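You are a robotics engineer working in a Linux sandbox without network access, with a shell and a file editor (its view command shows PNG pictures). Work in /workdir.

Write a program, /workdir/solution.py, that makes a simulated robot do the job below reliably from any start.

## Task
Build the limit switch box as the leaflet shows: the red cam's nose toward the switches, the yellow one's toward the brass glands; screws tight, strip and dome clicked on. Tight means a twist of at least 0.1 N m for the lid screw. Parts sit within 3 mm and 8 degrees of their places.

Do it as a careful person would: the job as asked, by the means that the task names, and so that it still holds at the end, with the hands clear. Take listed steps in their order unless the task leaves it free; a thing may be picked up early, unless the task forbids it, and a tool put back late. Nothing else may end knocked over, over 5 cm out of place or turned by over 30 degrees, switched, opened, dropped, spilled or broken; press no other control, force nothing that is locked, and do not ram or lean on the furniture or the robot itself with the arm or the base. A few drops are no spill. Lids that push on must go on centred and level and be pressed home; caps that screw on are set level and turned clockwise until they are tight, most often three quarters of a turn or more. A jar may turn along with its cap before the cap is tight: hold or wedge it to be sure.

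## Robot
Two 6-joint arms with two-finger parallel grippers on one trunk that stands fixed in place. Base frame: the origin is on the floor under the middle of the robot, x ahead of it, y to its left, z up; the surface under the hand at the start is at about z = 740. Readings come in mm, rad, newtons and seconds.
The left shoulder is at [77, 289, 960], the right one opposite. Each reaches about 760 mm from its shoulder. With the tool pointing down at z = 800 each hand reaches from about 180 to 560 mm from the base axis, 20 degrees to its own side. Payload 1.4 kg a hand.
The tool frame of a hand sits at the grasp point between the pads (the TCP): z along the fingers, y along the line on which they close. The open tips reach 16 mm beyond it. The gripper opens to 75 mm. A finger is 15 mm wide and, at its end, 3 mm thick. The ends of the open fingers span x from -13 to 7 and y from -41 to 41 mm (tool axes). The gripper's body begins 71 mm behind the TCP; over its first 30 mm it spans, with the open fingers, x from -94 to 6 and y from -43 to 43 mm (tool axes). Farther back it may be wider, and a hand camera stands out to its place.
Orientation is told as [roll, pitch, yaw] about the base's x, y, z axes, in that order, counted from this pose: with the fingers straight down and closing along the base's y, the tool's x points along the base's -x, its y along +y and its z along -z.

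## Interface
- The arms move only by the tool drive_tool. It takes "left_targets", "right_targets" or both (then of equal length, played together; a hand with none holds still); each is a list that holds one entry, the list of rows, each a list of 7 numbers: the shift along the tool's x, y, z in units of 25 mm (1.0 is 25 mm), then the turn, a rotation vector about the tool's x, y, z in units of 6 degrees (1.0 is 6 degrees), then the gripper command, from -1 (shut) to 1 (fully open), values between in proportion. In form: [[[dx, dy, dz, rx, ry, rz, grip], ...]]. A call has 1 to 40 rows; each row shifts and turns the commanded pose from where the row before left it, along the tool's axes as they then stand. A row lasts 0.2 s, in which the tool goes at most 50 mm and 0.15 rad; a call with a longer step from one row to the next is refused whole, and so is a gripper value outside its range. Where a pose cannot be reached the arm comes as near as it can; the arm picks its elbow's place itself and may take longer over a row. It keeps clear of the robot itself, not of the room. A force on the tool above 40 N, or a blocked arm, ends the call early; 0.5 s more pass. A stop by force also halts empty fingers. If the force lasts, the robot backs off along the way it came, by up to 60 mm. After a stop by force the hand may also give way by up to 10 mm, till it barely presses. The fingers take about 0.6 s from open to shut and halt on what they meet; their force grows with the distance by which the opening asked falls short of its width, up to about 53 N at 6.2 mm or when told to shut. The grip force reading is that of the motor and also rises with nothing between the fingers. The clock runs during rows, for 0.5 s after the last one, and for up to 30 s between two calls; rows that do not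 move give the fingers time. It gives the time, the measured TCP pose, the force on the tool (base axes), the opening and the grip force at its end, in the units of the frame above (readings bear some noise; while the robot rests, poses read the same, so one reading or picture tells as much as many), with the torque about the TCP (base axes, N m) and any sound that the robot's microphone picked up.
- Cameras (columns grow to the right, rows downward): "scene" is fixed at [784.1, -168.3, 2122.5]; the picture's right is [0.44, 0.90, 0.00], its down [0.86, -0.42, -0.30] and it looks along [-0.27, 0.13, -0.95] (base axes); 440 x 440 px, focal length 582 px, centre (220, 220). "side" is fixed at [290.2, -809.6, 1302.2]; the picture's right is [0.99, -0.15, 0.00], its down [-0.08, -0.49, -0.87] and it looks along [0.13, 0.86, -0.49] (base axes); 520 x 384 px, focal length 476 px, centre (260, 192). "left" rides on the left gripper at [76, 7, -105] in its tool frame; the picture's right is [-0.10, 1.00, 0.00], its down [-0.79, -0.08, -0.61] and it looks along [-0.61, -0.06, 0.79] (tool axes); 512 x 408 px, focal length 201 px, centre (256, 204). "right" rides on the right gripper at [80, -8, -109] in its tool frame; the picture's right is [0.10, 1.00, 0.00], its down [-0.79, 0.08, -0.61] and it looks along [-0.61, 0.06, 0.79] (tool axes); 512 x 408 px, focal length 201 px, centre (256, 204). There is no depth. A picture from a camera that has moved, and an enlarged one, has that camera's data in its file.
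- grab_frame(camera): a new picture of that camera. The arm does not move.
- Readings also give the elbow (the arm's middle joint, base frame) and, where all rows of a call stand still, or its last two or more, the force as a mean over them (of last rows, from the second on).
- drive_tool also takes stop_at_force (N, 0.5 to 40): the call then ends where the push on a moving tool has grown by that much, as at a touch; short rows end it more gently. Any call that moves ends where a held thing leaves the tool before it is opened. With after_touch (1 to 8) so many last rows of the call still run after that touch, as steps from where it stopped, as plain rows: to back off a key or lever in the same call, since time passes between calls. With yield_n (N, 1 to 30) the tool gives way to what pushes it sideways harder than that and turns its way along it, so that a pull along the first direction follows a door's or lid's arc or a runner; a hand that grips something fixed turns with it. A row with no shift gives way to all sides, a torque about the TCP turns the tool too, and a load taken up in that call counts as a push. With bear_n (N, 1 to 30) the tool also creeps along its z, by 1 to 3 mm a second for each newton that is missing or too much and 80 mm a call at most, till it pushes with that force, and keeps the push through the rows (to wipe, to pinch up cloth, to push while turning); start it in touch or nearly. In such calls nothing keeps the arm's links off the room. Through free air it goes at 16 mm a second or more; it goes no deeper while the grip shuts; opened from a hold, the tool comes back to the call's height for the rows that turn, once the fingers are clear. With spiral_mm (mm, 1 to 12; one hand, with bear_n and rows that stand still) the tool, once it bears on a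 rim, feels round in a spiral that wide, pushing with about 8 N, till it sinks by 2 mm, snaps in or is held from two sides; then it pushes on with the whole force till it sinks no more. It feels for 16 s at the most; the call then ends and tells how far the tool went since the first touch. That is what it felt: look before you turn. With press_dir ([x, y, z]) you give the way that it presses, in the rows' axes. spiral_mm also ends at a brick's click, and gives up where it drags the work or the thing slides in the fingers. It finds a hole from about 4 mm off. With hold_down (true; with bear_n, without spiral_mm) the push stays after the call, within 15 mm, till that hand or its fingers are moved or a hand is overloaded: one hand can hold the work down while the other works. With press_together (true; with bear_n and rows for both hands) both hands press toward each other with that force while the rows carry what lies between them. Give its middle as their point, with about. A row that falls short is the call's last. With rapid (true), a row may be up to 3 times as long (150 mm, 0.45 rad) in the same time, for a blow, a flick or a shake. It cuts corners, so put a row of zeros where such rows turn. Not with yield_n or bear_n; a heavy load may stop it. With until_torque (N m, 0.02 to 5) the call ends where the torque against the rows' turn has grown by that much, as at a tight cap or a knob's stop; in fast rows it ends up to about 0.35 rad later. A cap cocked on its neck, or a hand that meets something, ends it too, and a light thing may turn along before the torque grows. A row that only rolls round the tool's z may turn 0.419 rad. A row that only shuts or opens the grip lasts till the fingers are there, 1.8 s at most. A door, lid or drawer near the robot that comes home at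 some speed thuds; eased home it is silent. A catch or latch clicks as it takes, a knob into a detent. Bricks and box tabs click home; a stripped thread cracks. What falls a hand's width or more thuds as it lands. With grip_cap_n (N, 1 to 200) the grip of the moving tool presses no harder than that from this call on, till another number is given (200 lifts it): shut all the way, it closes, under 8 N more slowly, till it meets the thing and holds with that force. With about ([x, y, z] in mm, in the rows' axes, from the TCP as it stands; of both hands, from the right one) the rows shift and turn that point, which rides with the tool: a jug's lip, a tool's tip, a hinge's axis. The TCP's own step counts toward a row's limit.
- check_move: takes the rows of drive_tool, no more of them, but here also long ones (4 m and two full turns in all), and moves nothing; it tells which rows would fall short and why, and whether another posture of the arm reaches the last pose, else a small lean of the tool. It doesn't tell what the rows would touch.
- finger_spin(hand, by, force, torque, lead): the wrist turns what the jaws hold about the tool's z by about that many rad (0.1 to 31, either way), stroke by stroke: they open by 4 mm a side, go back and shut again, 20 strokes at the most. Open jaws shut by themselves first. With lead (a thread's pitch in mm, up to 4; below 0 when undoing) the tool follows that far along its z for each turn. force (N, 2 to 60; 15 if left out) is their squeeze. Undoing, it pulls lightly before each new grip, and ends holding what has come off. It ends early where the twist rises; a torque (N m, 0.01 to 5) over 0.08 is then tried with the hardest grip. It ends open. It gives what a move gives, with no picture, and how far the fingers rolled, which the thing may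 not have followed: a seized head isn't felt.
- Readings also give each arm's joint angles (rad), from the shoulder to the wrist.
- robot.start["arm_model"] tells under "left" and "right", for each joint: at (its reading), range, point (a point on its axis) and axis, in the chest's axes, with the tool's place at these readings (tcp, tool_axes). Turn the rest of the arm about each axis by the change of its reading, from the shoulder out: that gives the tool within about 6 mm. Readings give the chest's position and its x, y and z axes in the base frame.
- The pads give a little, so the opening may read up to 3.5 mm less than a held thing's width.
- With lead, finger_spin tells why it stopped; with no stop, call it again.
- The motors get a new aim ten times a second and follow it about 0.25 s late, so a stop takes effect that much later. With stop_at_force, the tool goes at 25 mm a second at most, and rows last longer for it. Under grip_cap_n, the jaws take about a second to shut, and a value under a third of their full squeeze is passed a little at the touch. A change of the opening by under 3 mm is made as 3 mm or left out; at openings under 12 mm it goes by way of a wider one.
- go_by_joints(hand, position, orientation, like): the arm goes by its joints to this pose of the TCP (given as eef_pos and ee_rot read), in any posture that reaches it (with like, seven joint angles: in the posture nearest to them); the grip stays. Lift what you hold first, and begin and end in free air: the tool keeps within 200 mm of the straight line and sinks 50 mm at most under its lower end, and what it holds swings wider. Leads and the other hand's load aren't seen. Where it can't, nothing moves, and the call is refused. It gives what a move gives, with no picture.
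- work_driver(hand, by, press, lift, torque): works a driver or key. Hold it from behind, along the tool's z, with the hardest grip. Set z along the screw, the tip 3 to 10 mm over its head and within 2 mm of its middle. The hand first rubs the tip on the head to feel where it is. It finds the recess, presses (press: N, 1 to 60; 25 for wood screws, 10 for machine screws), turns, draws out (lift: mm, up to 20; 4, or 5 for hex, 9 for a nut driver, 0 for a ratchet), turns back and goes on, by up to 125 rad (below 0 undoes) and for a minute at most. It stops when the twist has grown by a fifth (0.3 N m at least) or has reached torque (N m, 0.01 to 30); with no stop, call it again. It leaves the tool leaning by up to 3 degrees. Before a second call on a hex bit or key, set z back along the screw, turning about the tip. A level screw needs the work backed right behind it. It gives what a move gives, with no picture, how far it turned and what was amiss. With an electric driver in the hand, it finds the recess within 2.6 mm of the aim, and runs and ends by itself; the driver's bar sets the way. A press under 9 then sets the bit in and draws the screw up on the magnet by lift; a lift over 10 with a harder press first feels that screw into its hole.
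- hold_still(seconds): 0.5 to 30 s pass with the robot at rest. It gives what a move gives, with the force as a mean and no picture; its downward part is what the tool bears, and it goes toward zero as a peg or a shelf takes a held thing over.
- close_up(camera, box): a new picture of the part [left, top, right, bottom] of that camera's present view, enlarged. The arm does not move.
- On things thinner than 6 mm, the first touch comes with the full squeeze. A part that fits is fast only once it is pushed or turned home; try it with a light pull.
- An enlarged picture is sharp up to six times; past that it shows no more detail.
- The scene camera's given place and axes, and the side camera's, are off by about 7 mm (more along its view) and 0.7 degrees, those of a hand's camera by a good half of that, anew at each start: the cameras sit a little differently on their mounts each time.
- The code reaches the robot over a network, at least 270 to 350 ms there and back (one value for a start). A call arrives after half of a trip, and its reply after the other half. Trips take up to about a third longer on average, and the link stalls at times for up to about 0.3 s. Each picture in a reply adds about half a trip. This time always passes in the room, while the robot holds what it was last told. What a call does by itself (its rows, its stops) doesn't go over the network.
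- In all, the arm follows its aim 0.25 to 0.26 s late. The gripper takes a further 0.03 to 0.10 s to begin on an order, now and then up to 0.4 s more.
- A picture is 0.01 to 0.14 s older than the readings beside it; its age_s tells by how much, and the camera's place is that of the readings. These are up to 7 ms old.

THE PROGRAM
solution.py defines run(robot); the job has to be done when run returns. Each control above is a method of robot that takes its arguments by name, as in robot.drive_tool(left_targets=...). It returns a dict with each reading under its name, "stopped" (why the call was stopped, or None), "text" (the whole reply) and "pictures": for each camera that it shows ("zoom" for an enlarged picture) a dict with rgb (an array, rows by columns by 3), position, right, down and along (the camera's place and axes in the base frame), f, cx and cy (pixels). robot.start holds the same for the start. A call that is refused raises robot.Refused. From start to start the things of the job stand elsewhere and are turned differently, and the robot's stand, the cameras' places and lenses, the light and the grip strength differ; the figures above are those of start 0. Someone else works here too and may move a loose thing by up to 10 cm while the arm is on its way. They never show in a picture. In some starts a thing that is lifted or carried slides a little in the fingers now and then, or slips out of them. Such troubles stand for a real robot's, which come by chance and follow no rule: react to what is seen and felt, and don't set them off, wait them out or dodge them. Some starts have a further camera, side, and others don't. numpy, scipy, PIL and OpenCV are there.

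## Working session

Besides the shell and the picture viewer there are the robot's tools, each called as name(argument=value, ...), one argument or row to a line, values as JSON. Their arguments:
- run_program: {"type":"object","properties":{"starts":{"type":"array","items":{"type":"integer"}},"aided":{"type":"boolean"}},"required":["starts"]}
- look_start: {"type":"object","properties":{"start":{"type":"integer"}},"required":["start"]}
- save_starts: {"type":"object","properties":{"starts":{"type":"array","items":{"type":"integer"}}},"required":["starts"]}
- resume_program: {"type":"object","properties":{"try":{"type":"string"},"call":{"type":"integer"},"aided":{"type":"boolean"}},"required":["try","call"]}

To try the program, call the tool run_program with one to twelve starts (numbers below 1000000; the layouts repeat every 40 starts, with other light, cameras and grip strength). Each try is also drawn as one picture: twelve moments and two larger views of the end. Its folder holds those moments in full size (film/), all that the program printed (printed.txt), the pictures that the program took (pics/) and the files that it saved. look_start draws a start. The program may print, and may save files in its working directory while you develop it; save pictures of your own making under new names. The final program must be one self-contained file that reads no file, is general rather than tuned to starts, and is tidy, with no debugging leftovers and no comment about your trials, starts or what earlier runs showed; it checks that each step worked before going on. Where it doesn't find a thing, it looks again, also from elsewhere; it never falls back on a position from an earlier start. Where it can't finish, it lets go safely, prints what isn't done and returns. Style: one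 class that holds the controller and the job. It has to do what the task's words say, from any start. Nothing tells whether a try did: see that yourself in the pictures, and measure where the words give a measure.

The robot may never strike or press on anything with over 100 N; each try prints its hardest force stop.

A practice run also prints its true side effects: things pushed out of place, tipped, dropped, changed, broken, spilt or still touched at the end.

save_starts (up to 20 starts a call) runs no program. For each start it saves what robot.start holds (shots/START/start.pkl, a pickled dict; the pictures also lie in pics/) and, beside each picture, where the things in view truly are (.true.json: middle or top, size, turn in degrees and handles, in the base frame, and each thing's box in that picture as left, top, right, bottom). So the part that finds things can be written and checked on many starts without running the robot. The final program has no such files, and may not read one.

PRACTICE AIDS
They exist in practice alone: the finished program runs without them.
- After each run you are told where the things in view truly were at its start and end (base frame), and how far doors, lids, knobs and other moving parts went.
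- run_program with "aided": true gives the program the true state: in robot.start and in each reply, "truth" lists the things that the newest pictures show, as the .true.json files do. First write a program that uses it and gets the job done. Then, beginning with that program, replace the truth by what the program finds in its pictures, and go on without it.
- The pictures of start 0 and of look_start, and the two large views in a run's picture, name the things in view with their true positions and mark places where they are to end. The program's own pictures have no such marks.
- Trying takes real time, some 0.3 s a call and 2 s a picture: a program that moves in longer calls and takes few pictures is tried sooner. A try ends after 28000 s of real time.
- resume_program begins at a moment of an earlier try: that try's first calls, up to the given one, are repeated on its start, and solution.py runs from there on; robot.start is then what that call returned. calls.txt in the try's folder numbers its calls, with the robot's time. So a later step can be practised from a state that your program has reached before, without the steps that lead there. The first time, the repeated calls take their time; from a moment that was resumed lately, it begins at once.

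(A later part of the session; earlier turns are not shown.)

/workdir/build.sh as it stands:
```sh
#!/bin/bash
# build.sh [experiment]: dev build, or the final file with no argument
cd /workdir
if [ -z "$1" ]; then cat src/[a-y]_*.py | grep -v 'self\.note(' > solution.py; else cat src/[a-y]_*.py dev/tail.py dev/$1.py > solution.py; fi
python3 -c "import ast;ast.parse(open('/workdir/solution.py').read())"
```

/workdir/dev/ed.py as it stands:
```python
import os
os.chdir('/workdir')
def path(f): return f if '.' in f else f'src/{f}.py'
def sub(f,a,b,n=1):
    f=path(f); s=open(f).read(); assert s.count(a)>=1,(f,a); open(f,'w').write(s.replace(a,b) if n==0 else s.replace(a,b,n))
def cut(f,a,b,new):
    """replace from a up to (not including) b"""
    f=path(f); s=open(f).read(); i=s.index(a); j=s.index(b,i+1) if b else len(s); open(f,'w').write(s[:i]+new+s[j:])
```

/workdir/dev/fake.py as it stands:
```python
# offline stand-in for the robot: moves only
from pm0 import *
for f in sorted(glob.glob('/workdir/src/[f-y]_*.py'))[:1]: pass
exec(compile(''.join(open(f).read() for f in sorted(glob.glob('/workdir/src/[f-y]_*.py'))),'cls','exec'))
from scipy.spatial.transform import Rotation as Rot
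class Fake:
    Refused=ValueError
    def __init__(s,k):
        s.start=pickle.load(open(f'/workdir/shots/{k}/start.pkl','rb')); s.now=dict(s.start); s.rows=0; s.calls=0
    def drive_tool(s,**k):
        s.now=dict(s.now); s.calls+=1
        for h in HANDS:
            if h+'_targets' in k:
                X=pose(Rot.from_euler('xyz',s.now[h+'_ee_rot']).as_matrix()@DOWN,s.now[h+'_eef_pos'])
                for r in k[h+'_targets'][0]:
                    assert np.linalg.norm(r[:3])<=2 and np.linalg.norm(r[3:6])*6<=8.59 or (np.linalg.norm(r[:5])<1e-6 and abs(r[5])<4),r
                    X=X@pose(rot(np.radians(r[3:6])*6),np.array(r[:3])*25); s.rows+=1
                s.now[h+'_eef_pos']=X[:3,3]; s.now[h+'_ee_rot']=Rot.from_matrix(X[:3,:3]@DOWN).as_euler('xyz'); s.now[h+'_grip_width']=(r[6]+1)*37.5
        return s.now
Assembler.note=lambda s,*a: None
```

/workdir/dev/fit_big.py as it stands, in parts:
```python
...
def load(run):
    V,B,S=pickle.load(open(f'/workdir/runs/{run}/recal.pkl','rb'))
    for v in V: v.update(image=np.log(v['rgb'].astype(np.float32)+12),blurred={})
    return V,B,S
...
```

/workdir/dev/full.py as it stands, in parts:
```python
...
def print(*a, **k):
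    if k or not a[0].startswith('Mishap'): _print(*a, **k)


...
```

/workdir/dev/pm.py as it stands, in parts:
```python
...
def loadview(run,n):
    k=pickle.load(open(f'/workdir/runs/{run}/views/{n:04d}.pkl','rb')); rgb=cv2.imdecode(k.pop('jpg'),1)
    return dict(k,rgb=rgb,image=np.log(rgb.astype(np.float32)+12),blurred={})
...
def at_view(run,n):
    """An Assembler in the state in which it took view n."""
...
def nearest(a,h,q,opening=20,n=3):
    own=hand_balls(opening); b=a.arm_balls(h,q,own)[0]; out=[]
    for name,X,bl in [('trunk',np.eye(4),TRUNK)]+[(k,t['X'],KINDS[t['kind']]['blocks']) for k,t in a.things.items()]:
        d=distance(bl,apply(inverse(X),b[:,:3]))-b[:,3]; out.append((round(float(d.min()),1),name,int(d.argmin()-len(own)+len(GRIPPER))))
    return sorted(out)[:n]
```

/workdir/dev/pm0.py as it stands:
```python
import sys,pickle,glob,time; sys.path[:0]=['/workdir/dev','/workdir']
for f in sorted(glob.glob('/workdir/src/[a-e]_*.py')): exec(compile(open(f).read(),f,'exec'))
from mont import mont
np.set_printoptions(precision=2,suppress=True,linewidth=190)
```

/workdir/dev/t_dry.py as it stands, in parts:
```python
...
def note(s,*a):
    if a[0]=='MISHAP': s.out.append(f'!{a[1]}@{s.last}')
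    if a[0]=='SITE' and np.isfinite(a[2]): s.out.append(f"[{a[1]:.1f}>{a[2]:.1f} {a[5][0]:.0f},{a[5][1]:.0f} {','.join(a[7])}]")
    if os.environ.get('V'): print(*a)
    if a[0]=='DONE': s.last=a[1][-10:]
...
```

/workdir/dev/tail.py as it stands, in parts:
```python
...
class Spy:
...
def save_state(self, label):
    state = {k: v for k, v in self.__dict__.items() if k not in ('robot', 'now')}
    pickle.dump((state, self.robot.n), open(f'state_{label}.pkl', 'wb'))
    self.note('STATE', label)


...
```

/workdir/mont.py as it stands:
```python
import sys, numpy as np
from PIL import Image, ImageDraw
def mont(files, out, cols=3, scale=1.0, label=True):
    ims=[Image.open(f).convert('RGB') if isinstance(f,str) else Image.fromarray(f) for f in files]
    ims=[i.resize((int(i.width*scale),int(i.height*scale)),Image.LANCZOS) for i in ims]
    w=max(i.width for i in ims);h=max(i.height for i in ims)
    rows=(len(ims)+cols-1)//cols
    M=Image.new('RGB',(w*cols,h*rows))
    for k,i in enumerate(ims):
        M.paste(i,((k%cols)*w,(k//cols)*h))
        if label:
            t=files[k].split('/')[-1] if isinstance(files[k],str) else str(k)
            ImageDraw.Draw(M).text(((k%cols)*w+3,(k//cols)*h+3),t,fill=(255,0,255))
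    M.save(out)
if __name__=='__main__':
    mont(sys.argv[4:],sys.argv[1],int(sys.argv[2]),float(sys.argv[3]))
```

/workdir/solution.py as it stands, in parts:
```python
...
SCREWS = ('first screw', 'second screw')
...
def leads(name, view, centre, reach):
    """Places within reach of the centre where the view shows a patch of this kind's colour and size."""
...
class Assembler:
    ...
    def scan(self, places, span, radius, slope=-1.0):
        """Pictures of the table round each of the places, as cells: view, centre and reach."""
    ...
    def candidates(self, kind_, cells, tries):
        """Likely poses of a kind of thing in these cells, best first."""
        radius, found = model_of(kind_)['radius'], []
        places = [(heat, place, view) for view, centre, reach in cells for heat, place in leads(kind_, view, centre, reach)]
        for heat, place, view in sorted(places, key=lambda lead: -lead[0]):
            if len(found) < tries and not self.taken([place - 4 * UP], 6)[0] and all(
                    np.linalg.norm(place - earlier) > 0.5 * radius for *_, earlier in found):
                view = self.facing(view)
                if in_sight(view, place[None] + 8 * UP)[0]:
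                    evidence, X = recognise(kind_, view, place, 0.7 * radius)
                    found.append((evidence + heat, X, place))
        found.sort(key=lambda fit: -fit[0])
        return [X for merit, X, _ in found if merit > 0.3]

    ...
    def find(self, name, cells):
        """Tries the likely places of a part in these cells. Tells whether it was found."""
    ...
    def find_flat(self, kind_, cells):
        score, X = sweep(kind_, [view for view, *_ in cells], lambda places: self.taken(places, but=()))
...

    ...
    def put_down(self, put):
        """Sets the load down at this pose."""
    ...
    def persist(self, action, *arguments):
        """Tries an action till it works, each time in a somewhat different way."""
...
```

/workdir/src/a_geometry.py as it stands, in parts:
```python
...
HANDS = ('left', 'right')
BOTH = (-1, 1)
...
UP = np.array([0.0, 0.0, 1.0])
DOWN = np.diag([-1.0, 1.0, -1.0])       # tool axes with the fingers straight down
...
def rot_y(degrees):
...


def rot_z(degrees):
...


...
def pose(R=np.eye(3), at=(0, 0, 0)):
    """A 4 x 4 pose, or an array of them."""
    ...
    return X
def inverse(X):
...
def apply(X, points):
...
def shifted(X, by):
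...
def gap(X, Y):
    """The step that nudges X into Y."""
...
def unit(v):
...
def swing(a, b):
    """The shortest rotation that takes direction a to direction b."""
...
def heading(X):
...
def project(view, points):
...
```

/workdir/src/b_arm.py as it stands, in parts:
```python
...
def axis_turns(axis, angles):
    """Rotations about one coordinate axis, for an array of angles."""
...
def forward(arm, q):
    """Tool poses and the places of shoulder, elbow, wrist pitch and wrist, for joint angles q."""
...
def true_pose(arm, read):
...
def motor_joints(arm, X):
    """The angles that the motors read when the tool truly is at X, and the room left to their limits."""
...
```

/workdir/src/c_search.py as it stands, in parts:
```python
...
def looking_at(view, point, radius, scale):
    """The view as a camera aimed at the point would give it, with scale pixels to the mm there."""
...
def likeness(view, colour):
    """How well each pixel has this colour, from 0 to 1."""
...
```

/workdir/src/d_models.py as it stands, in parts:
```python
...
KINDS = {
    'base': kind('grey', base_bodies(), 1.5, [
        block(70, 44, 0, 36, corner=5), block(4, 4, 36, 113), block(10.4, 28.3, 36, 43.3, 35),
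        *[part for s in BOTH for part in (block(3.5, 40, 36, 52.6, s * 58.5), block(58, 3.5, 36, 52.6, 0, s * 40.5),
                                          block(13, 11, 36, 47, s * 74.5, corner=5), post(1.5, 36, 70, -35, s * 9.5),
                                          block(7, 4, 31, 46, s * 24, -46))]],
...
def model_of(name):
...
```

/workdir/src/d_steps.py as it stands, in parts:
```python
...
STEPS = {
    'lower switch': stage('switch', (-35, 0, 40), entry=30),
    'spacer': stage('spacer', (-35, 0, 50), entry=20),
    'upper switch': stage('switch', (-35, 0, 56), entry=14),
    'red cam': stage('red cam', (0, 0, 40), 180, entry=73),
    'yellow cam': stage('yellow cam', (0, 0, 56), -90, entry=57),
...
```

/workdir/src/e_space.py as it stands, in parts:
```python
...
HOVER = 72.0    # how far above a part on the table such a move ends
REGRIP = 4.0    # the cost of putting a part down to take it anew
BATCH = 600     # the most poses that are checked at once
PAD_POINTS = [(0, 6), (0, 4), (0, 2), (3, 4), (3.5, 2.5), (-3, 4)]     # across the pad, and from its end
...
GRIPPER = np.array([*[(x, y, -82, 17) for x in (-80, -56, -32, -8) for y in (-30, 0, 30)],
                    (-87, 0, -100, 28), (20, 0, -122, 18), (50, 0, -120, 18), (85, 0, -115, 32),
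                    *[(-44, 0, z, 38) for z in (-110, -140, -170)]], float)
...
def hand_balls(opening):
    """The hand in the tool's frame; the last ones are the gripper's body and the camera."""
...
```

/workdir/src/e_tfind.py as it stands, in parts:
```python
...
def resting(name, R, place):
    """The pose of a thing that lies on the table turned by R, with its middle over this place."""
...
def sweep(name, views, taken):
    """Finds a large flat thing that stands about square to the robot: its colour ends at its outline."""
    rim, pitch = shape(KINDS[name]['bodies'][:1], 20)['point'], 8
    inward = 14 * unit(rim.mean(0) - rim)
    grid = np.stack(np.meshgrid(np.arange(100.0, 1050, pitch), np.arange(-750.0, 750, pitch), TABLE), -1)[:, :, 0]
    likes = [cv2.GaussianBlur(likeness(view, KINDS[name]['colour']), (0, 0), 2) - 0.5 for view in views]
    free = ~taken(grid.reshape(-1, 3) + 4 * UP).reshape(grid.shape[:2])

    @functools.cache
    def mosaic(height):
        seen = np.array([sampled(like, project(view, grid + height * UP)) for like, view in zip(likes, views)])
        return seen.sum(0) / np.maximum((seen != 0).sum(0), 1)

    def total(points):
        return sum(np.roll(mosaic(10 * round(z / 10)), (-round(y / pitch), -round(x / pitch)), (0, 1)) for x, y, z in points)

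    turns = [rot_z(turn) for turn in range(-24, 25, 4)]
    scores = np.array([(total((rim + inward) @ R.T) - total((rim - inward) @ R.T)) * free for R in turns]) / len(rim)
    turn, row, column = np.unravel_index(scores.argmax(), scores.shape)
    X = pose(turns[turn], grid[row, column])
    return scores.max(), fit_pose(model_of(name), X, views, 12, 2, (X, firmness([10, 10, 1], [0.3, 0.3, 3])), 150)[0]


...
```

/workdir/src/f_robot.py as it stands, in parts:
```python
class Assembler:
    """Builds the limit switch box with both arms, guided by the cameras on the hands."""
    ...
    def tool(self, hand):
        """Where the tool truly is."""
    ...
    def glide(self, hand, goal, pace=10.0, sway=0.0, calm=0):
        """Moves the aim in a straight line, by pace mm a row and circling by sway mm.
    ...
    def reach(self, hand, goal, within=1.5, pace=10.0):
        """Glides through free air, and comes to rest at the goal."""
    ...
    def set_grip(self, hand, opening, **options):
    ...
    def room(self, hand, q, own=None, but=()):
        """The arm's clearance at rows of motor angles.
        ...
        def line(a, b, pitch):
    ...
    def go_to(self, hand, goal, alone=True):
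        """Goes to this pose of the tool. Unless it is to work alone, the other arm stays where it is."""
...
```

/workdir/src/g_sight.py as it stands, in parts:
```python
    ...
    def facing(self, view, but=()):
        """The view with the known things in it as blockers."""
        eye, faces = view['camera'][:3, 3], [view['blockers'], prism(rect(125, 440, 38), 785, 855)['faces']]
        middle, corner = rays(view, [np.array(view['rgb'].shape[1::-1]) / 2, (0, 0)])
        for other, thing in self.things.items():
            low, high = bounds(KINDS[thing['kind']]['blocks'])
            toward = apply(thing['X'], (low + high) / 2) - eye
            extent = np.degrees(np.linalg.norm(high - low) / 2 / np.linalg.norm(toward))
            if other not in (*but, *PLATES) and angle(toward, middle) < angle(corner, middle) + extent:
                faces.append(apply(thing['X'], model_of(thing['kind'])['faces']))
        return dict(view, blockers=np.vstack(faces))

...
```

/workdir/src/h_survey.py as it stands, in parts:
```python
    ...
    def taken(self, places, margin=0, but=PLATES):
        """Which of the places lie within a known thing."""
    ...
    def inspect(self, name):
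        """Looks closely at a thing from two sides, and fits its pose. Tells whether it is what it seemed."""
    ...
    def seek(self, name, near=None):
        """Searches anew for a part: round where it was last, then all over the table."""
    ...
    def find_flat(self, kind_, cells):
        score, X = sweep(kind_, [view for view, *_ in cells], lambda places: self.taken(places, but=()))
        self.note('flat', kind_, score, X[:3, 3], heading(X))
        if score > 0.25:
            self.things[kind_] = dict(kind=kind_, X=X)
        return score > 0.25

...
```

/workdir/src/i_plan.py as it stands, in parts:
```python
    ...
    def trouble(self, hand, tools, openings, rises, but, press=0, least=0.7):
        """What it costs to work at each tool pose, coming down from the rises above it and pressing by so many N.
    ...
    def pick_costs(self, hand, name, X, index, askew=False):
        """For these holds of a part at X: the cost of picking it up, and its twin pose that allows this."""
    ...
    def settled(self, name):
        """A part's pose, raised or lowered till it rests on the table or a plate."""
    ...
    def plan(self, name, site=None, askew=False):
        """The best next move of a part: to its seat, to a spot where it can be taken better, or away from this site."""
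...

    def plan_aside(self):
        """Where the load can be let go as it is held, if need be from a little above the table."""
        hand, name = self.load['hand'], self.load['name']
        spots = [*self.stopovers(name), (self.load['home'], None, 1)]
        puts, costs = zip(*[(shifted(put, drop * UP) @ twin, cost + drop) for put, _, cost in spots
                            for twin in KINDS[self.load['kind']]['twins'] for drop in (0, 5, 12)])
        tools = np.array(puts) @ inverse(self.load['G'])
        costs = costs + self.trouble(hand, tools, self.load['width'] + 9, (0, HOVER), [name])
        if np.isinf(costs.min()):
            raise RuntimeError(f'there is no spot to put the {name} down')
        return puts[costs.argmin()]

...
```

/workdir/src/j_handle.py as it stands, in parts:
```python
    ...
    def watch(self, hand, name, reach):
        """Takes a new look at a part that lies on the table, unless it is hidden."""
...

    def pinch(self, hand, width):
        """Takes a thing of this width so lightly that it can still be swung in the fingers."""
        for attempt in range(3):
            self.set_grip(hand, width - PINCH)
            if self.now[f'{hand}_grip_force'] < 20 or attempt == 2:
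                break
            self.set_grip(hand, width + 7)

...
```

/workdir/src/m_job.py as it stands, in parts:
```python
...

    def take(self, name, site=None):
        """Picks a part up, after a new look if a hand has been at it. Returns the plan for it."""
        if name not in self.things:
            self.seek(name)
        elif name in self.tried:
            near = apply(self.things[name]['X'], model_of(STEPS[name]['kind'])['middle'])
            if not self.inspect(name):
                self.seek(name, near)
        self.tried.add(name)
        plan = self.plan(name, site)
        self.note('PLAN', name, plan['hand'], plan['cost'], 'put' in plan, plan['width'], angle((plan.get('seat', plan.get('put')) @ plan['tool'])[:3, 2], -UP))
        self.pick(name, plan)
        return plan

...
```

```bash
cd /workdir/dev; export OMP_NUM_THREADS=1 OPENBLAS_NUM_THREADS=1; cat > t_reach.py <<'E'
from pm import *
import fake
run='042_start89'; n=sorted(int(f[-8:-4]) for f in glob.glob(f'/workdir/runs/{run}/views/*.pkl'))
a,v=at_view(run,[k for k in n if k>1596][0]); a.mishaps=[]; a.berth=7
for k,t in a.things.items():
    if 'seat' not in t: print(k,t['X'][:3,3].round(),round(heading(t['X'])))
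name='second screw'; X0=a.things[name]['X'].copy(); root=a.arms['right']['root']
mid=apply(X0,model_of('screw')['middle']); out=unit((mid-root)*[1,1,0]); r0=(mid-root)@out; print(r0,a.arms['right']['errors'])
P=a.things['tube plate']['X']
for d in range(0,70,6):
    row=[]
    for turn in (0,60,90,180):
        X=resting('screw',rot_z(turn)@X0[:3,:3],mid-d*out)
        for ask in (False,True):
            c,tw=a.pick_costs('right',name,X,slice(None),ask); row.append(round(float(c.min()),1))
    print(round(r0-d),apply(inverse(P),mid-d*out).round(),row,flush=True)
E
python3 t_reach.py
```

```text
base [369. -63. 740.] -155
leaflet [759. 168. 740.] -1
stand [641. 348. 739.] -176
driver [641. 348. 745.] -176
rib plate [490. 341. 737.] 4
tube plate [ 576. -163.  738.] 3
dome [539.  11. 740.] -122
drum [344.  85. 740.] 5
second screw [ 726. -123.  739.] -11
697.0964306315051 [[-0.69  1.15 -1.57  3.3  -1.31 -0.11]
 [-0.   -0.01  0.14  0.16  0.5   0.31]]
697 [160.  29.   5.] [inf, inf, inf, inf, inf, inf, inf, 15.0]
691 [154.  28.   5.] [inf, inf, inf, 18.1, inf, inf, inf, 14.5]
685 [149.  27.   5.] [inf, inf, inf, 17.5, inf, 18.1, inf, 14.2]
679 [143.  25.   5.] [inf, 18.5, inf, 17.1, inf, 17.5, inf, 10.1]
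673 [137.  24.   5.] [inf, 15.1, inf, 16.9, inf, 15.5, inf, 5.3]
667 [131.  23.   5.] [inf, 6.8, inf, 16.7, inf, 14.9, inf, 4.9]
661 [125.  22.   4.] [inf, 6.4, inf, 8.4, inf, 13.5, inf, 4.6]
655 [119.  21.   4.] [inf, 6.1, inf, 7.9, inf, 13.1, inf, 12.6]
649 [113.  20.   4.] [inf, 5.9, inf, 15.2, inf, 14.4, inf, 13.8]
643 [107.  18.   4.] [inf, 8.5, inf, 16.1, inf, 23.6, inf, 16.1]
637 [101.  17.   4.] [inf, 15.0, inf, 15.9, inf, inf, inf, inf]
631 [96. 16.  4.] [inf, 14.7, inf, 16.4, inf, inf, inf, 17.3]
```

```bash
cd /workdir/dev; export OMP_NUM_THREADS=1 OPENBLAS_NUM_THREADS=1; cat mont.py; cat > t_cam.py <<'E'
from pm import *
tiles=[]
for run in ('045_start107','045_start108','045_start110','045_start112','045_start113','045_start115'):
    c=0
    for f in sorted(glob.glob(f'/workdir/runs/{run}/views/*.pkl'))[-130:]:
        k=pickle.load(open(f,'rb')); S=k['state']; o=HANDS[k['hand']=='left']
        if o in S['parked']: continue
        T=true_pose(S['arms'][o],forward(S['arms'][o],S['aim'][o])[0]); C=T@S['stated_mount'][o]
        p=apply(C,[0,0,-8]); loc=apply(inverse(k['camera']),p); px=project(k,p)
        if loc[2]>50 and 40<px[0]<470 and 40<px[1]<370 and c<2 and (c==0 or k['hand']!=last):
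            v=loadview(run,k['n']); aimed=looking_at(v,p,60,2.6); im=aimed['rgb'].copy(); c+=1; last=k['hand']
            for r in (17,24,32): cv2.circle(im,(156,156),int(r*2.6),(255,0,0),1)
            for ax,col in zip(np.eye(3),((255,0,0),(0,255,0),(0,0,255))): cv2.line(im,(156,156),tuple(int(x) for x in project(aimed,apply(C,[0,0,-8]+45*ax))),col,1)
            tiles.append(im); print(run,k['n'],loc.round())
tiles=tiles[:12]
while len(tiles)%4: tiles.append(0*tiles[0])
cv2.imwrite('/tmp/v.png',np.vstack([np.hstack(tiles[i:i+4]) for i in range(0,len(tiles),4)])[...,::-1])
E
python3 t_cam.py
```

```text
045_start107 771 [ 82.  -2. 215.]
045_start108 776 [105. -18. 182.]
045_start110 681 [122.   4. 135.]
045_start112 672 [118.  12. 146.]cat: mont.py: No such file or directory
```

View /tmp/v.png

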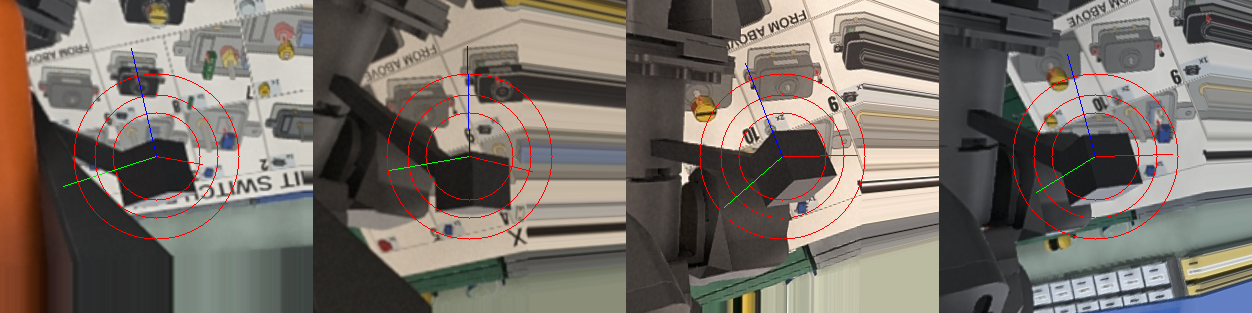

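```bash
cd /workdir/dev; export OMP_NUM_THREADS=1 OPENBLAS_NUM_THREADS=1; cat > e_tmp.py <<'E'
from ed import *
sub('e_space',"(50, 0, -120, 18), (85, 0, -115, 32),","(50, 0, -120, 18), *[(86, 6 * s, -117, 26) for s in BOTH],")
E
python3 e_tmp.py; sed -i 's/for turn in (0,60,90,180)/for turn in (0,25,60,115,180)/; s/range(0,70,6)/range(-6,60,6)/' t_reach.py; python3 t_reach.py | tail -11
```

```text
703 [166.  30.   5.] [inf, inf, inf, inf, inf, inf, inf, inf, inf, 15.8]
697 [160.  29.   5.] [inf, 19.3, inf, inf, inf, inf, inf, inf, inf, 15.0]
691 [154.  28.   5.] [inf, 19.1, inf, inf, inf, 18.1, inf, inf, inf, 10.5]
685 [149.  27.   5.] [inf, 16.9, inf, inf, inf, 17.5, inf, 22.5, inf, 5.8]
679 [143.  25.   5.] [inf, 11.5, inf, inf, inf, 17.0, inf, 14.2, inf, 5.3]
673 [137.  24.   5.] [inf, 11.3, inf, 13.0, inf, 15.3, inf, 10.2, inf, 4.9]
667 [131.  23.   5.] [inf, 6.8, inf, 12.8, inf, 14.9, inf, 9.7, inf, 4.7]
661 [125.  22.   4.] [inf, 6.4, inf, 7.8, inf, 8.4, inf, 9.4, inf, 4.6]
655 [119.  21.   4.] [inf, 6.1, inf, 7.1, inf, 7.9, inf, 8.1, inf, 8.8]
649 [113.  20.   4.] [inf, 5.9, inf, 4.9, inf, 14.9, inf, 11.1, inf, 9.3]
643 [107.  18.   4.] [inf, 7.8, inf, 6.3, inf, 16.1, inf, 17.9, inf, 16.1]
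```

```bash
cd /workdir/dev; export OMP_NUM_THREADS=1 OPENBLAS_NUM_THREADS=1; sed -n '1,9p' t_reach.py | grep -v "^for k,t\|'seat' not in" > t_reach2.py; cat >> t_reach2.py <<'E'
arm=a.arms['right']; az=np.degrees(np.arctan2(out[1],out[0]))
for tilt in (36,39,42,45,48,51):
    R=rot_z(az)@rot_y(-tilt)@DOWN; row=[]
    for r in range(640,700,10):
        T=pose(R,mid+(r-r0)*out)@pose(at=(-3.5,0,-13.5)); T[2,3]+=745.4-mid[2]
        q,s=motor_joints(arm,T[None]); row.append(f'{r}:{s[0]:.2f}/{a.room("right",q,hand_balls(22),[name])[0]:.1f}')
    print(tilt,*row, nearest(a,'right',motor_joints(arm,shifted(T,-40*out))[0],22))
E
python3 t_reach2.py
```

```text
697.0964306315051 [[-0.69  1.15 -1.57  3.3  -1.31 -0.11]
 [-0.   -0.01  0.14  0.16  0.5   0.31]]
36 640:0.01/-2.8 650:-0.18/-2.8 660:-0.25/-3.2 670:-0.34/-3.4 680:-0.42/-3.4 690:-0.50/-3.3 [(-2.8, 'tube plate', -87), (33.2, 'second screw', -93), (49.5, 'trunk', 29)]
39 640:0.12/-2.9 650:0.04/-0.0 660:-0.16/2.0 670:-0.24/1.8 680:-0.32/1.6 690:-0.40/1.3 [(-0.0, 'tube plate', -87), (30.5, 'second screw', -93), (46.8, 'trunk', 29)]
42 640:0.20/-2.9 650:0.13/-0.0 660:0.05/2.0 670:-0.10/2.0 680:-0.22/1.9 690:-0.30/1.8 [(-0.0, 'tube plate', -77), (30.9, 'second screw', -93), (44.1, 'trunk', 29)]
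45 640:0.26/-2.9 650:0.20/-0.2 660:0.14/2.0 670:0.07/2.0 680:-0.06/2.0 690:-0.21/2.0 [(-0.2, 'tube plate', -77), (31.3, 'second screw', -93), (41.9, 'trunk', 29)]
48 640:0.31/-2.9 650:0.26/-0.9 660:0.21/-0.8 670:0.15/-0.7 680:0.07/-0.6 690:-0.04/-0.5 [(-0.9, 'tube plate', 15), (31.7, 'second screw', -93), (40.1, 'trunk', 29)]
51 640:0.35/-9.0 650:0.31/-8.9 660:0.26/-8.8 670:0.21/-8.7 680:0.15/-8.6 690:0.08/-8.5 [(-8.9, 'tube plate', 15), (32.2, 'second screw', -93), (38.8, 'trunk', 29)]
```

```bash
cd /workdir/dev; export OMP_NUM_THREADS=1 OPENBLAS_NUM_THREADS=1; cat > e_tmp.py <<'E'
from ed import *
sub('g_sight',"return dict(view, blockers=np.vstack(faces))","return dict(view, blockers=np.vstack(faces), blurred={})")
sub('h_survey',"sweep(kind_, [view for view, *_ in cells], lambda","sweep(kind_, [dict(view, blurred={}) for view, *_ in cells], lambda")
sub('e_tfind',"likes = [cv2.GaussianBlur(likeness(view, KINDS","likes = [cv2.GaussianBlur(likeness(dict(view), KINDS")
sub('e_space',"BATCH = 600 ","ARM_OUT = 630.0  # from the arm's root: beyond this a part may be too far out for a grip\nBATCH = 600 ")
sub('i_plan','''    def plan_aside(self):
''','''    def plan_rake(self, name):
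        """For a part too far out for a fair grip: a hand, its pose on the table beyond the part, and a stroke; else None."""
        X, model = self.settled(name), model_of(STEPS[name]['kind'])
        points = apply(X, model['point'])
        foot = np.r_[apply(X, model['middle'])[:2], points[:, 2].min()]
        hand = min(HANDS, key=lambda hand: np.linalg.norm(foot - self.arms[hand]['root']))
        out = unit((foot - self.arms[hand]['root']) * [1, 1, 0])
        if (foot - self.arms[hand]['root']) @ out < ARM_OUT or any(
                self.pick_costs(hand, name, X, slice(None), askew)[0].min() < 8 for askew in (False, True)):
            return None
        run = 2 * np.cumprod(~self.taken(foot + 4 * UP - np.outer(range(2, 61, 2), out), model['radius'] + 4, [name])).sum()
        overs, tilts, turns = np.array(list(itertools.product((14, 9, 4), range(30, 66, 2), (-90, 90)))).T
        R = swing([1, 0, 0], out) @ axis_turns(1, -np.radians(tilts)) @ axis_turns(2, np.radians(turns)) @ DOWN
        tools = pose(R, foot + np.outer(((points - foot) @ out).max() + overs, out)) @ pose(at=-16 * UP)
        costs = np.max([self.trouble(hand, shifted(tools, by), 8, [0], [name])
                        for by in (9 * UP, 9 * UP - run * out, HOVER * UP)], 0) - 0.3 * overs
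        self.note('RAKE', run, costs.min(), overs[costs.argmin()], tilts[costs.argmin()], turns[costs.argmin()])
        return (hand, tools[costs.argmin()], -run * out) if run > 6 and np.isfinite(costs.min()) else None

    def plan_aside(self):
''')
sub('j_handle','''    def pinch(self, hand, width):
''','''    def rake(self, name, hand, tool, stroke):
        """Draws a part nearer with the back of the shut fingers, from this pose of the tool beyond it."""
        thing, middle = self.things[name], model_of(STEPS[name]['kind'])['middle']
        planned = apply(self.settled(name), middle)

        def beyond(rise):
            return shifted(tool, apply(thing['X'], middle) - planned + rise * UP)

        self.go_to(hand, beyond(HOVER))
        self.set_grip(hand, 0)
        self.watch(hand, name, 12)
        self.reach(hand, beyond(20), 3)
        self.watch(hand, name, 4)
        self.glide(hand, beyond(0), 3, calm=5)
        self.glide(hand, shifted(beyond(0), stroke), 2)
        self.note('raked', gap(shifted(beyond(0), stroke), self.tool(hand))[:3], self.now[f'{hand}_ft_force'])
        self.glide(hand, shifted(beyond(HOVER), stroke), 5)
        thing['X'] = shifted(thing['X'], 0.7 * stroke)

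    def pinch(self, hand, width):
''')
cut('m_job','    def take(self, name, site=None):',"        plan = self.plan(name, site)",'''    def refind(self, name):
        """Looks for a part anew, if a hand has been at it."""
        if name not in self.things:
            self.seek(name)
        elif name in self.tried:
            near = apply(self.things[name]['X'], model_of(STEPS[name]['kind'])['middle'])
            if not self.inspect(name):
                self.seek(name, near)

    def take(self, name, site=None):
        """Picks a part up, after drawing it nearer if it lies too far out. Returns the plan for it."""
        self.refind(name)
        self.tried.add(name)
        for _ in range(4):
            stroke = self.plan_rake(name)
            if not stroke:
                break
            self.rake(name, *stroke)
            self.refind(name)
''')
E
python3 e_tmp.py; python3 t_mem.py 045_start107; sed -n '1,8p' t_reach.py | grep -v "^for k,t\|'seat' not in" > t_reach3.py; cat >> t_reach3.py <<'E'
fake.Assembler.note=lambda s,*x: print(*x)
for d in (-26,-20,-10,0,10,20,30,40):
    a.things[name]['X']=shifted(X0,-d*out); t0=time.time(); p=a.plan_rake(name); print(r0-d,p and (p[0],p[1][:3,3],p[2]),round(time.time()-t0,1))
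E
python3 t_reach3.py
```

```text
start [107, 108]
state [122, 131] (408, 512, 3)
cells [182, 182]
rib plate [201, 249] 0 68 0
tube plate [200, 249] 0 49 0
switch [242, 249] 53 59 0
spacer [242, 249] 53 59 0
red cam [242, 249] 53 59 0
yellow cam [242, 249] 54 59 0
strip [244, 249] 54 61 0
lid [238, 249] 54 67 0
screw [243, 249] 55 61 0
drum [243, 249] 55 61 0
dome [238, 249] 56 62 0
edge [264, 267] 56 83 0
plan [261, 286] 66 108 0
askew [301, 356] 67 143 0
site [302, 356] 68 118 0
driver [302, 356] 68 115 0
697.0964306315051 [[-0.69  1.15 -1.57  3.3  -1.31 -0.11]
 [-0.   -0.01  0.14  0.16  0.5   0.31]]
RAKE 60 0.0817986495502363 9 64 90
723.0964306315051 ('right', array([ 764.8 , -117.12,  747.41]), array([-58.07, -15.08,   0.  ])) 0.4
RAKE 56 -1.510471540235856 14 64 90
717.0964306315051 ('right', array([ 763.84, -117.37,  747.41]), array([-54.2 , -14.07,   0.  ])) 0.1
RAKE 46 -2.2225759285780318 14 62 90
707.0964306315051 ('right', array([ 754.4 , -119.82,  747.91]), array([-44.52, -11.56,   0.  ])) 0.1
RAKE 36 -2.629482229696065 14 62 90
697.0964306315051 ('right', array([ 744.72, -122.33,  747.91]), array([-34.84,  -9.05,   0.  ])) 0.2
RAKE 26 -2.8864628007250808 14 58 90
687.0964306315051 ('right', array([ 735.59, -124.71,  748.88]), array([-25.17,  -6.53,   0.  ])) 0.2
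RAKE 16 -3.0849945346971994 14 54 90
677.0964306315051 ('right', array([ 726.51, -127.06,  749.81]), array([-15.49,  -4.02,   0.  ])) 0.2
667.0964306315051 None 0.2
657.0964306315051 None 0.2
```

```bash
cd /workdir/dev; export OMP_NUM_THREADS=1 OPENBLAS_NUM_THREADS=1; cat > e_tmp.py <<'E'
from ed import *
sub('h_survey',"for view, centre, reach in cells for heat, place in leads(kind_, view, centre, reach)]","for view, *cell in cells for heat, place in leads(kind_, dict(view), *cell)]")
sub('i_plan',"], 0) - 0.3 * overs","], 0) + 0.12 * tilts - 0.3 * overs")
E
python3 e_tmp.py; python3 t_reach3.py | grep RAKE; cat > rake.py <<'E'


def run(robot):
    a = Assembler(Spy(robot))
    try:
        for f in (a.locate_base, a.locate_tall_things): a.persist(f)
        cells = a.scan([(x, y, 748) for y in (0, -180, -360) for x in (435, 660)], 370, 135)
        a.find_flat('tube plate', cells)
        a.things['rib plate'] = dict(kind='rib plate', X=a.things['tube plate']['X'] @ pose(at=(-53, 511, 0)))
        for n in ('lid', 'dome', 'drum', *SCREWS): a.find(n, cells)
        for n in SCREWS:
            if n not in a.things: a.seek(n, np.array([720, -170, 0]))
        a.edge = pose(at=(280, 0, 740))
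        save_state(a, 'found')
        name = max(SCREWS, key=lambda n: a.things[n]['X'][1, 3])

        def fetch():
            plan = a.take(name, pose(at=(600, 200, 740)))
            a.put_down(plan['put'])
            a.inspect(name)
        a.persist(fetch)
        print('fetched')
    except Exception:
        a.note(traceback.format_exc()); print('CRASHED')
E
cd ..; ./build.sh rake
```

```text
RAKE 60 7.7617986495502365 9 64 90
RAKE 56 6.00478969921281 14 62 90
RAKE 46 5.0107244900412615 14 58 90
RAKE 36 4.215973642853775 14 54 90
RAKE 26 3.5531613153325727 14 50 90
RAKE 16 2.951884803278813 14 48 90
```

run_program(
  starts=[9,49,89,129],
  aided=true,
)

```text
start 9: the program ran to its end; ended at 569 s after 240 calls; force stops 0; side effects: none; picture: runs/048_start9/film.png
truly, at the start (base frame, mm): switch box base middle [575.0, 198.0, 796.0], turned -177.0 degrees; micro switch middle [516.0, 319.0, 753.0], turned -103.0 degrees; micro switch middle [453.0, 354.0, 759.0], turned -104.0 degrees; switch spacer middle [409.0, 55.0, 743.0], turned 107.0 degrees; red cam middle [537.0, 394.0, 756.0], turned 92.0 degrees; yellow cam middle [341.0, 499.0, 748.0], turned -161.0 degrees; switch box lid middle [471.0, -265.0, 774.0], turned -178.0 degrees; beacon drum middle [351.0, 89.0, 752.0], turned 6.0 degrees; terminal strip middle [439.0, 515.0, 748.0], turned -153.0 degrees; clear dome middle [544.0, 17.0, 755.0], turned 124.0 degrees; electric cross screwdriver middle [640.0, 351.0, 899.0], turned -85.0 degrees; way bar (green end pushed in: it drives in; red: o middle [635.0, 350.0, 848.0], slid to 5.0 (shut -5.0, open 5.0); electric cross screwdriver shaft middle [641.0, 351.0, 795.0], turned to 0.0 degrees (shut 0.0,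 open 360.0)
truly, at the end (base frame, mm): switch box base middle [575.0, 198.0, 796.0], turned -177.0 degrees; micro switch middle [516.0, 319.0, 753.0], turned -103.0 degrees; micro switch middle [453.0, 354.0, 759.0], turned -104.0 degrees; switch spacer middle [409.0, 55.0, 743.0], turned 107.0 degrees; red cam middle [537.0, 394.0, 756.0], turned 92.0 degrees; yellow cam middle [341.0, 499.0, 748.0], turned -161.0 degrees; switch box lid middle [471.0, -265.0, 774.0], turned -178.0 degrees; beacon drum middle [351.0, 89.0, 752.0], turned 6.0 degrees; terminal strip middle [439.0, 515.0, 748.0], turned -153.0 degrees; lid screw middle [438.0, 8.0, 744.0], turned -41.0 degrees; clear dome middle [544.0, 17.0, 755.0], turned 124.0 degrees; electric cross screwdriver middle [640.0, 351.0, 899.0], turned -85.0 degrees
truly, parts that move: way bar (green end pushed in: it drives in; red: o slides from -5 (shut) to 5 (open) mm: 5 at the start, 5 to 5 on the way, 5 at the end; electric cross screwdriver shaft turns from 0 (shut) to 360 (open) degrees: 0 at the start, 0 to 0 on the way, 0 at the end
Mishap: the fingers missed the second screw
Mishap: no grip reaches the second screw
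Mishap: the right arm found no way
fetched

start 49: the program ran to its end; ended at 349 s after 151 calls; force stops 0; side effects: none; picture: runs/048_start49/film.png
truly, at the start (base frame, mm): switch box base middle [575.0, 198.0, 796.0], turned -177.0 degrees; micro switch middle [516.0, 319.0, 753.0], turned -103.0 degrees; micro switch middle [453.0, 354.0, 759.0], turned -104.0 degrees; switch spacer middle [409.0, 55.0, 743.0], turned 107.0 degrees; red cam middle [537.0, 394.0, 756.0], turned 92.0 degrees; yellow cam middle [341.0, 499.0, 748.0], turned -161.0 degrees; switch box lid middle [471.0, -265.0, 774.0], turned -178.0 degrees; beacon drum middle [351.0, 89.0, 752.0], turned 6.0 degrees; terminal strip middle [439.0, 515.0, 748.0], turned -153.0 degrees; clear dome middle [544.0, 17.0, 755.0], turned 124.0 degrees; electric cross screwdriver middle [640.0, 351.0, 899.0], turned -85.0 degrees; way bar (green end pushed in: it drives in; red: o middle [635.0, 350.0, 848.0], slid to 5.0 (shut -5.0, open 5.0); electric cross screwdriver shaft middle [641.0, 351.0, 795.0], turned to 0.0 degrees (shut 0.0, open 360.0)
truly, at the end (base frame, mm): switch box base middle [575.0, 198.0, 796.0], turned -177.0 degrees; micro switch middle [516.0, 319.0, 753.0], turned -103.0 degrees; micro switch middle [453.0, 354.0, 759.0], turned -104.0 degrees; switch spacer middle [409.0, 55.0, 743.0], turned 107.0 degrees; red cam middle [537.0, 394.0, 756.0], turned 92.0 degrees; yellow cam middle [341.0, 499.0, 748.0], turned -161.0 degrees; switch box lid middle [471.0, -265.0, 774.0], turned -178.0 degrees; beacon drum middle [351.0, 89.0, 752.0], turned 6.0 degrees; terminal strip middle [439.0, 515.0, 748.0], turned -153.0 degrees; lid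 screw middle [371.0, 174.0, 744.0], turned -136.0 degrees; clear dome middle [544.0, 17.0, 755.0], turned 124.0 degrees; way bar (green end pushed in: it drives in; red: o middle [635.0, 350.0, 848.0], slid to 5.0 (shut -5.0, open 5.0); electric cross screwdriver shaft middle [641.0, 351.0, 795.0], turned to 0.0 degrees (shut 0.0, open 360.0); electric cross screwdriver middle [640.0, 351.0, 899.0], turned -85.0 degrees; leaflet middle [856.0, 176.0, 873.0], turned -91.0 degrees
truly, parts that move: way bar (green end pushed in: it drives in; red: o slides from -5 (shut) to 5 (open) mm: 5 at the start, 5 to 5 on the way, 5 at the end; electric cross screwdriver shaft turns from 0 (shut) to 360 (open) degrees: 0 at the start, 0 to 0 on the way, 0 at the end
fetched

start 89: the program ran to its end; ended at 351 s after 148 calls; force stops 0; side effects: none; picture: runs/048_start89/film.png
truly, at the start (base frame, mm): switch box base middle [575.0, 198.0, 796.0], turned -177.0 degrees; micro switch middle [516.0, 319.0, 753.0], turned -103.0 degrees; micro switch middle [453.0, 354.0, 759.0], turned -104.0 degrees; switch spacer middle [409.0, 55.0, 743.0], turned 107.0 degrees; red cam middle [537.0, 394.0, 756.0], turned 92.0 degrees; yellow cam middle [341.0, 499.0, 748.0], turned -161.0 degrees; switch box lid middle [471.0, -265.0, 774.0], turned -178.0 degrees; beacon drum middle [351.0, 89.0, 752.0], turned 6.0 degrees; terminal strip middle [439.0, 515.0, 748.0], turned -153.0 degrees; lid screw middle [707.0, -270.0, 744.0], turned 83.0 degrees; lid screw middle [741.0, -111.0, 744.0], turned -137.0 degrees; clear dome middle [544.0, 17.0, 755.0], turned 124.0 degrees; electric cross screwdriver middle [640.0, 351.0, 899.0], turned -86.0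 degrees; way bar (green end pushed in: it drives in; red: o middle [635.0, 350.0, 848.0], slid to 5.0 (shut -5.0, open 5.0); electric cross screwdriver shaft middle [641.0, 351.0, 795.0], turned to 0.0 degrees (shut 0.0, open 360.0)
truly, at the end (base frame, mm): switch box base middle [575.0, 198.0, 796.0], turned -177.0 degrees; micro switch middle [516.0, 319.0, 753.0], turned -103.0 degrees; micro switch middle [453.0, 354.0, 759.0], turned -104.0 degrees; switch spacer middle [409.0, 55.0, 743.0], turned 107.0 degrees; red cam middle [537.0, 394.0, 756.0], turned 92.0 degrees; yellow cam middle [341.0, 499.0, 748.0], turned -161.0 degrees; switch box lid middle [471.0, -265.0, 774.0], turned -178.0 degrees; beacon drum middle [351.0, 89.0, 752.0], turned 6.0 degrees; terminal strip middle [439.0, 515.0, 748.0], turned -153.0 degrees; lid screw middle [707.0, -270.0, 744.0], turned 83.0 degrees; lid screw middle [371.0, -5.0, 744.0], turned -96.0 degrees; clear dome middle [544.0, 17.0, 755.0], turned 124.0 degrees; way bar (green end pushed in: it drives in; red: o middle [635.0, 350.0, 848.0], slid to 5.0 (shut -5.0, open 5.0); electric cross screwdriver middle [640.0, 351.0, 899.0], turned -86.0 degrees
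truly, parts that move: way bar (green end pushed in: it drives in; red: o slides from -5 (shut) to 5 (open) mm: 5 at the start, 5 to 5 on the way, 5 at the end; electric cross screwdriver shaft turns from 0 (shut) to 360 (open) degrees: 0 at the start, 0 to 0 on the way, 0 at the end
fetched

start 129: the program ran to its end; ended at 344 s after 149 calls; force stops 0; side effects: none; picture: runs/048_start129/film.png
truly, at the start (base frame, mm): switch box base middle [575.0, 198.0, 796.0], turned -177.0 degrees; micro switch middle [516.0, 319.0, 753.0], turned -103.0 degrees; micro switch middle [453.0, 354.0, 759.0], turned -104.0 degrees; switch spacer middle [409.0, 55.0, 743.0], turned 107.0 degrees; red cam middle [537.0, 394.0, 756.0], turned 92.0 degrees; yellow cam middle [341.0, 499.0, 748.0], turned -161.0 degrees; switch box lid middle [471.0, -265.0, 774.0], turned -178.0 degrees; beacon drum middle [351.0, 89.0, 752.0], turned 6.0 degrees; terminal strip middle [439.0, 515.0, 748.0], turned -153.0 degrees; lid screw middle [707.0, -270.0, 744.0], turned 83.0 degrees; clear dome middle [544.0, 17.0, 755.0], turned 124.0 degrees; electric cross screwdriver middle [640.0, 351.0, 899.0], turned -86.0 degrees; way bar (green end pushed in: it drives in; red: o middle [635.0, 350.0, 848.0], slid to 5.0 (shut -5.0, open 5.0)
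truly, at the end (base frame, mm): switch box base middle [575.0, 198.0, 796.0], turned -177.0 degrees; micro switch middle [516.0, 319.0, 753.0], turned -103.0 degrees; micro switch middle [453.0, 354.0, 759.0], turned -104.0 degrees; switch spacer middle [409.0, 55.0, 743.0], turned 107.0 degrees; red cam middle [537.0, 394.0, 756.0], turned 92.0 degrees; yellow cam middle [341.0, 499.0, 748.0], turned -161.0 degrees; switch box lid middle [471.0, -265.0, 774.0], turned -178.0 degrees; beacon drum middle [351.0, 89.0, 752.0], turned 6.0 degrees; terminal strip middle [439.0, 515.0, 748.0], turned -153.0 degrees; lid screw middle [707.0, -270.0, 744.0], turned 83.0 degrees; lid screw middle [371.0, 176.0, 744.0], turned -137.0 degrees; clear dome middle [544.0, 17.0, 755.0], turned 124.0 degrees; electric cross screwdriver middle [640.0, 351.0, 899.0], turned -86.0 degrees; leaflet middle [856.0, 176.0, 873.0], turned -91.0 degrees
truly, parts that move: way bar (green end pushed in: it drives in; red: o slides from -5 (shut) to 5 (open) mm: 5 at the start, 5 to 5 on the way, 5 at the end; electric cross screwdriver shaft turns from 0 (shut) to 360 (open) degrees: 0 at the start, 0 to 0 on the way, 0 at the end
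fetched
```

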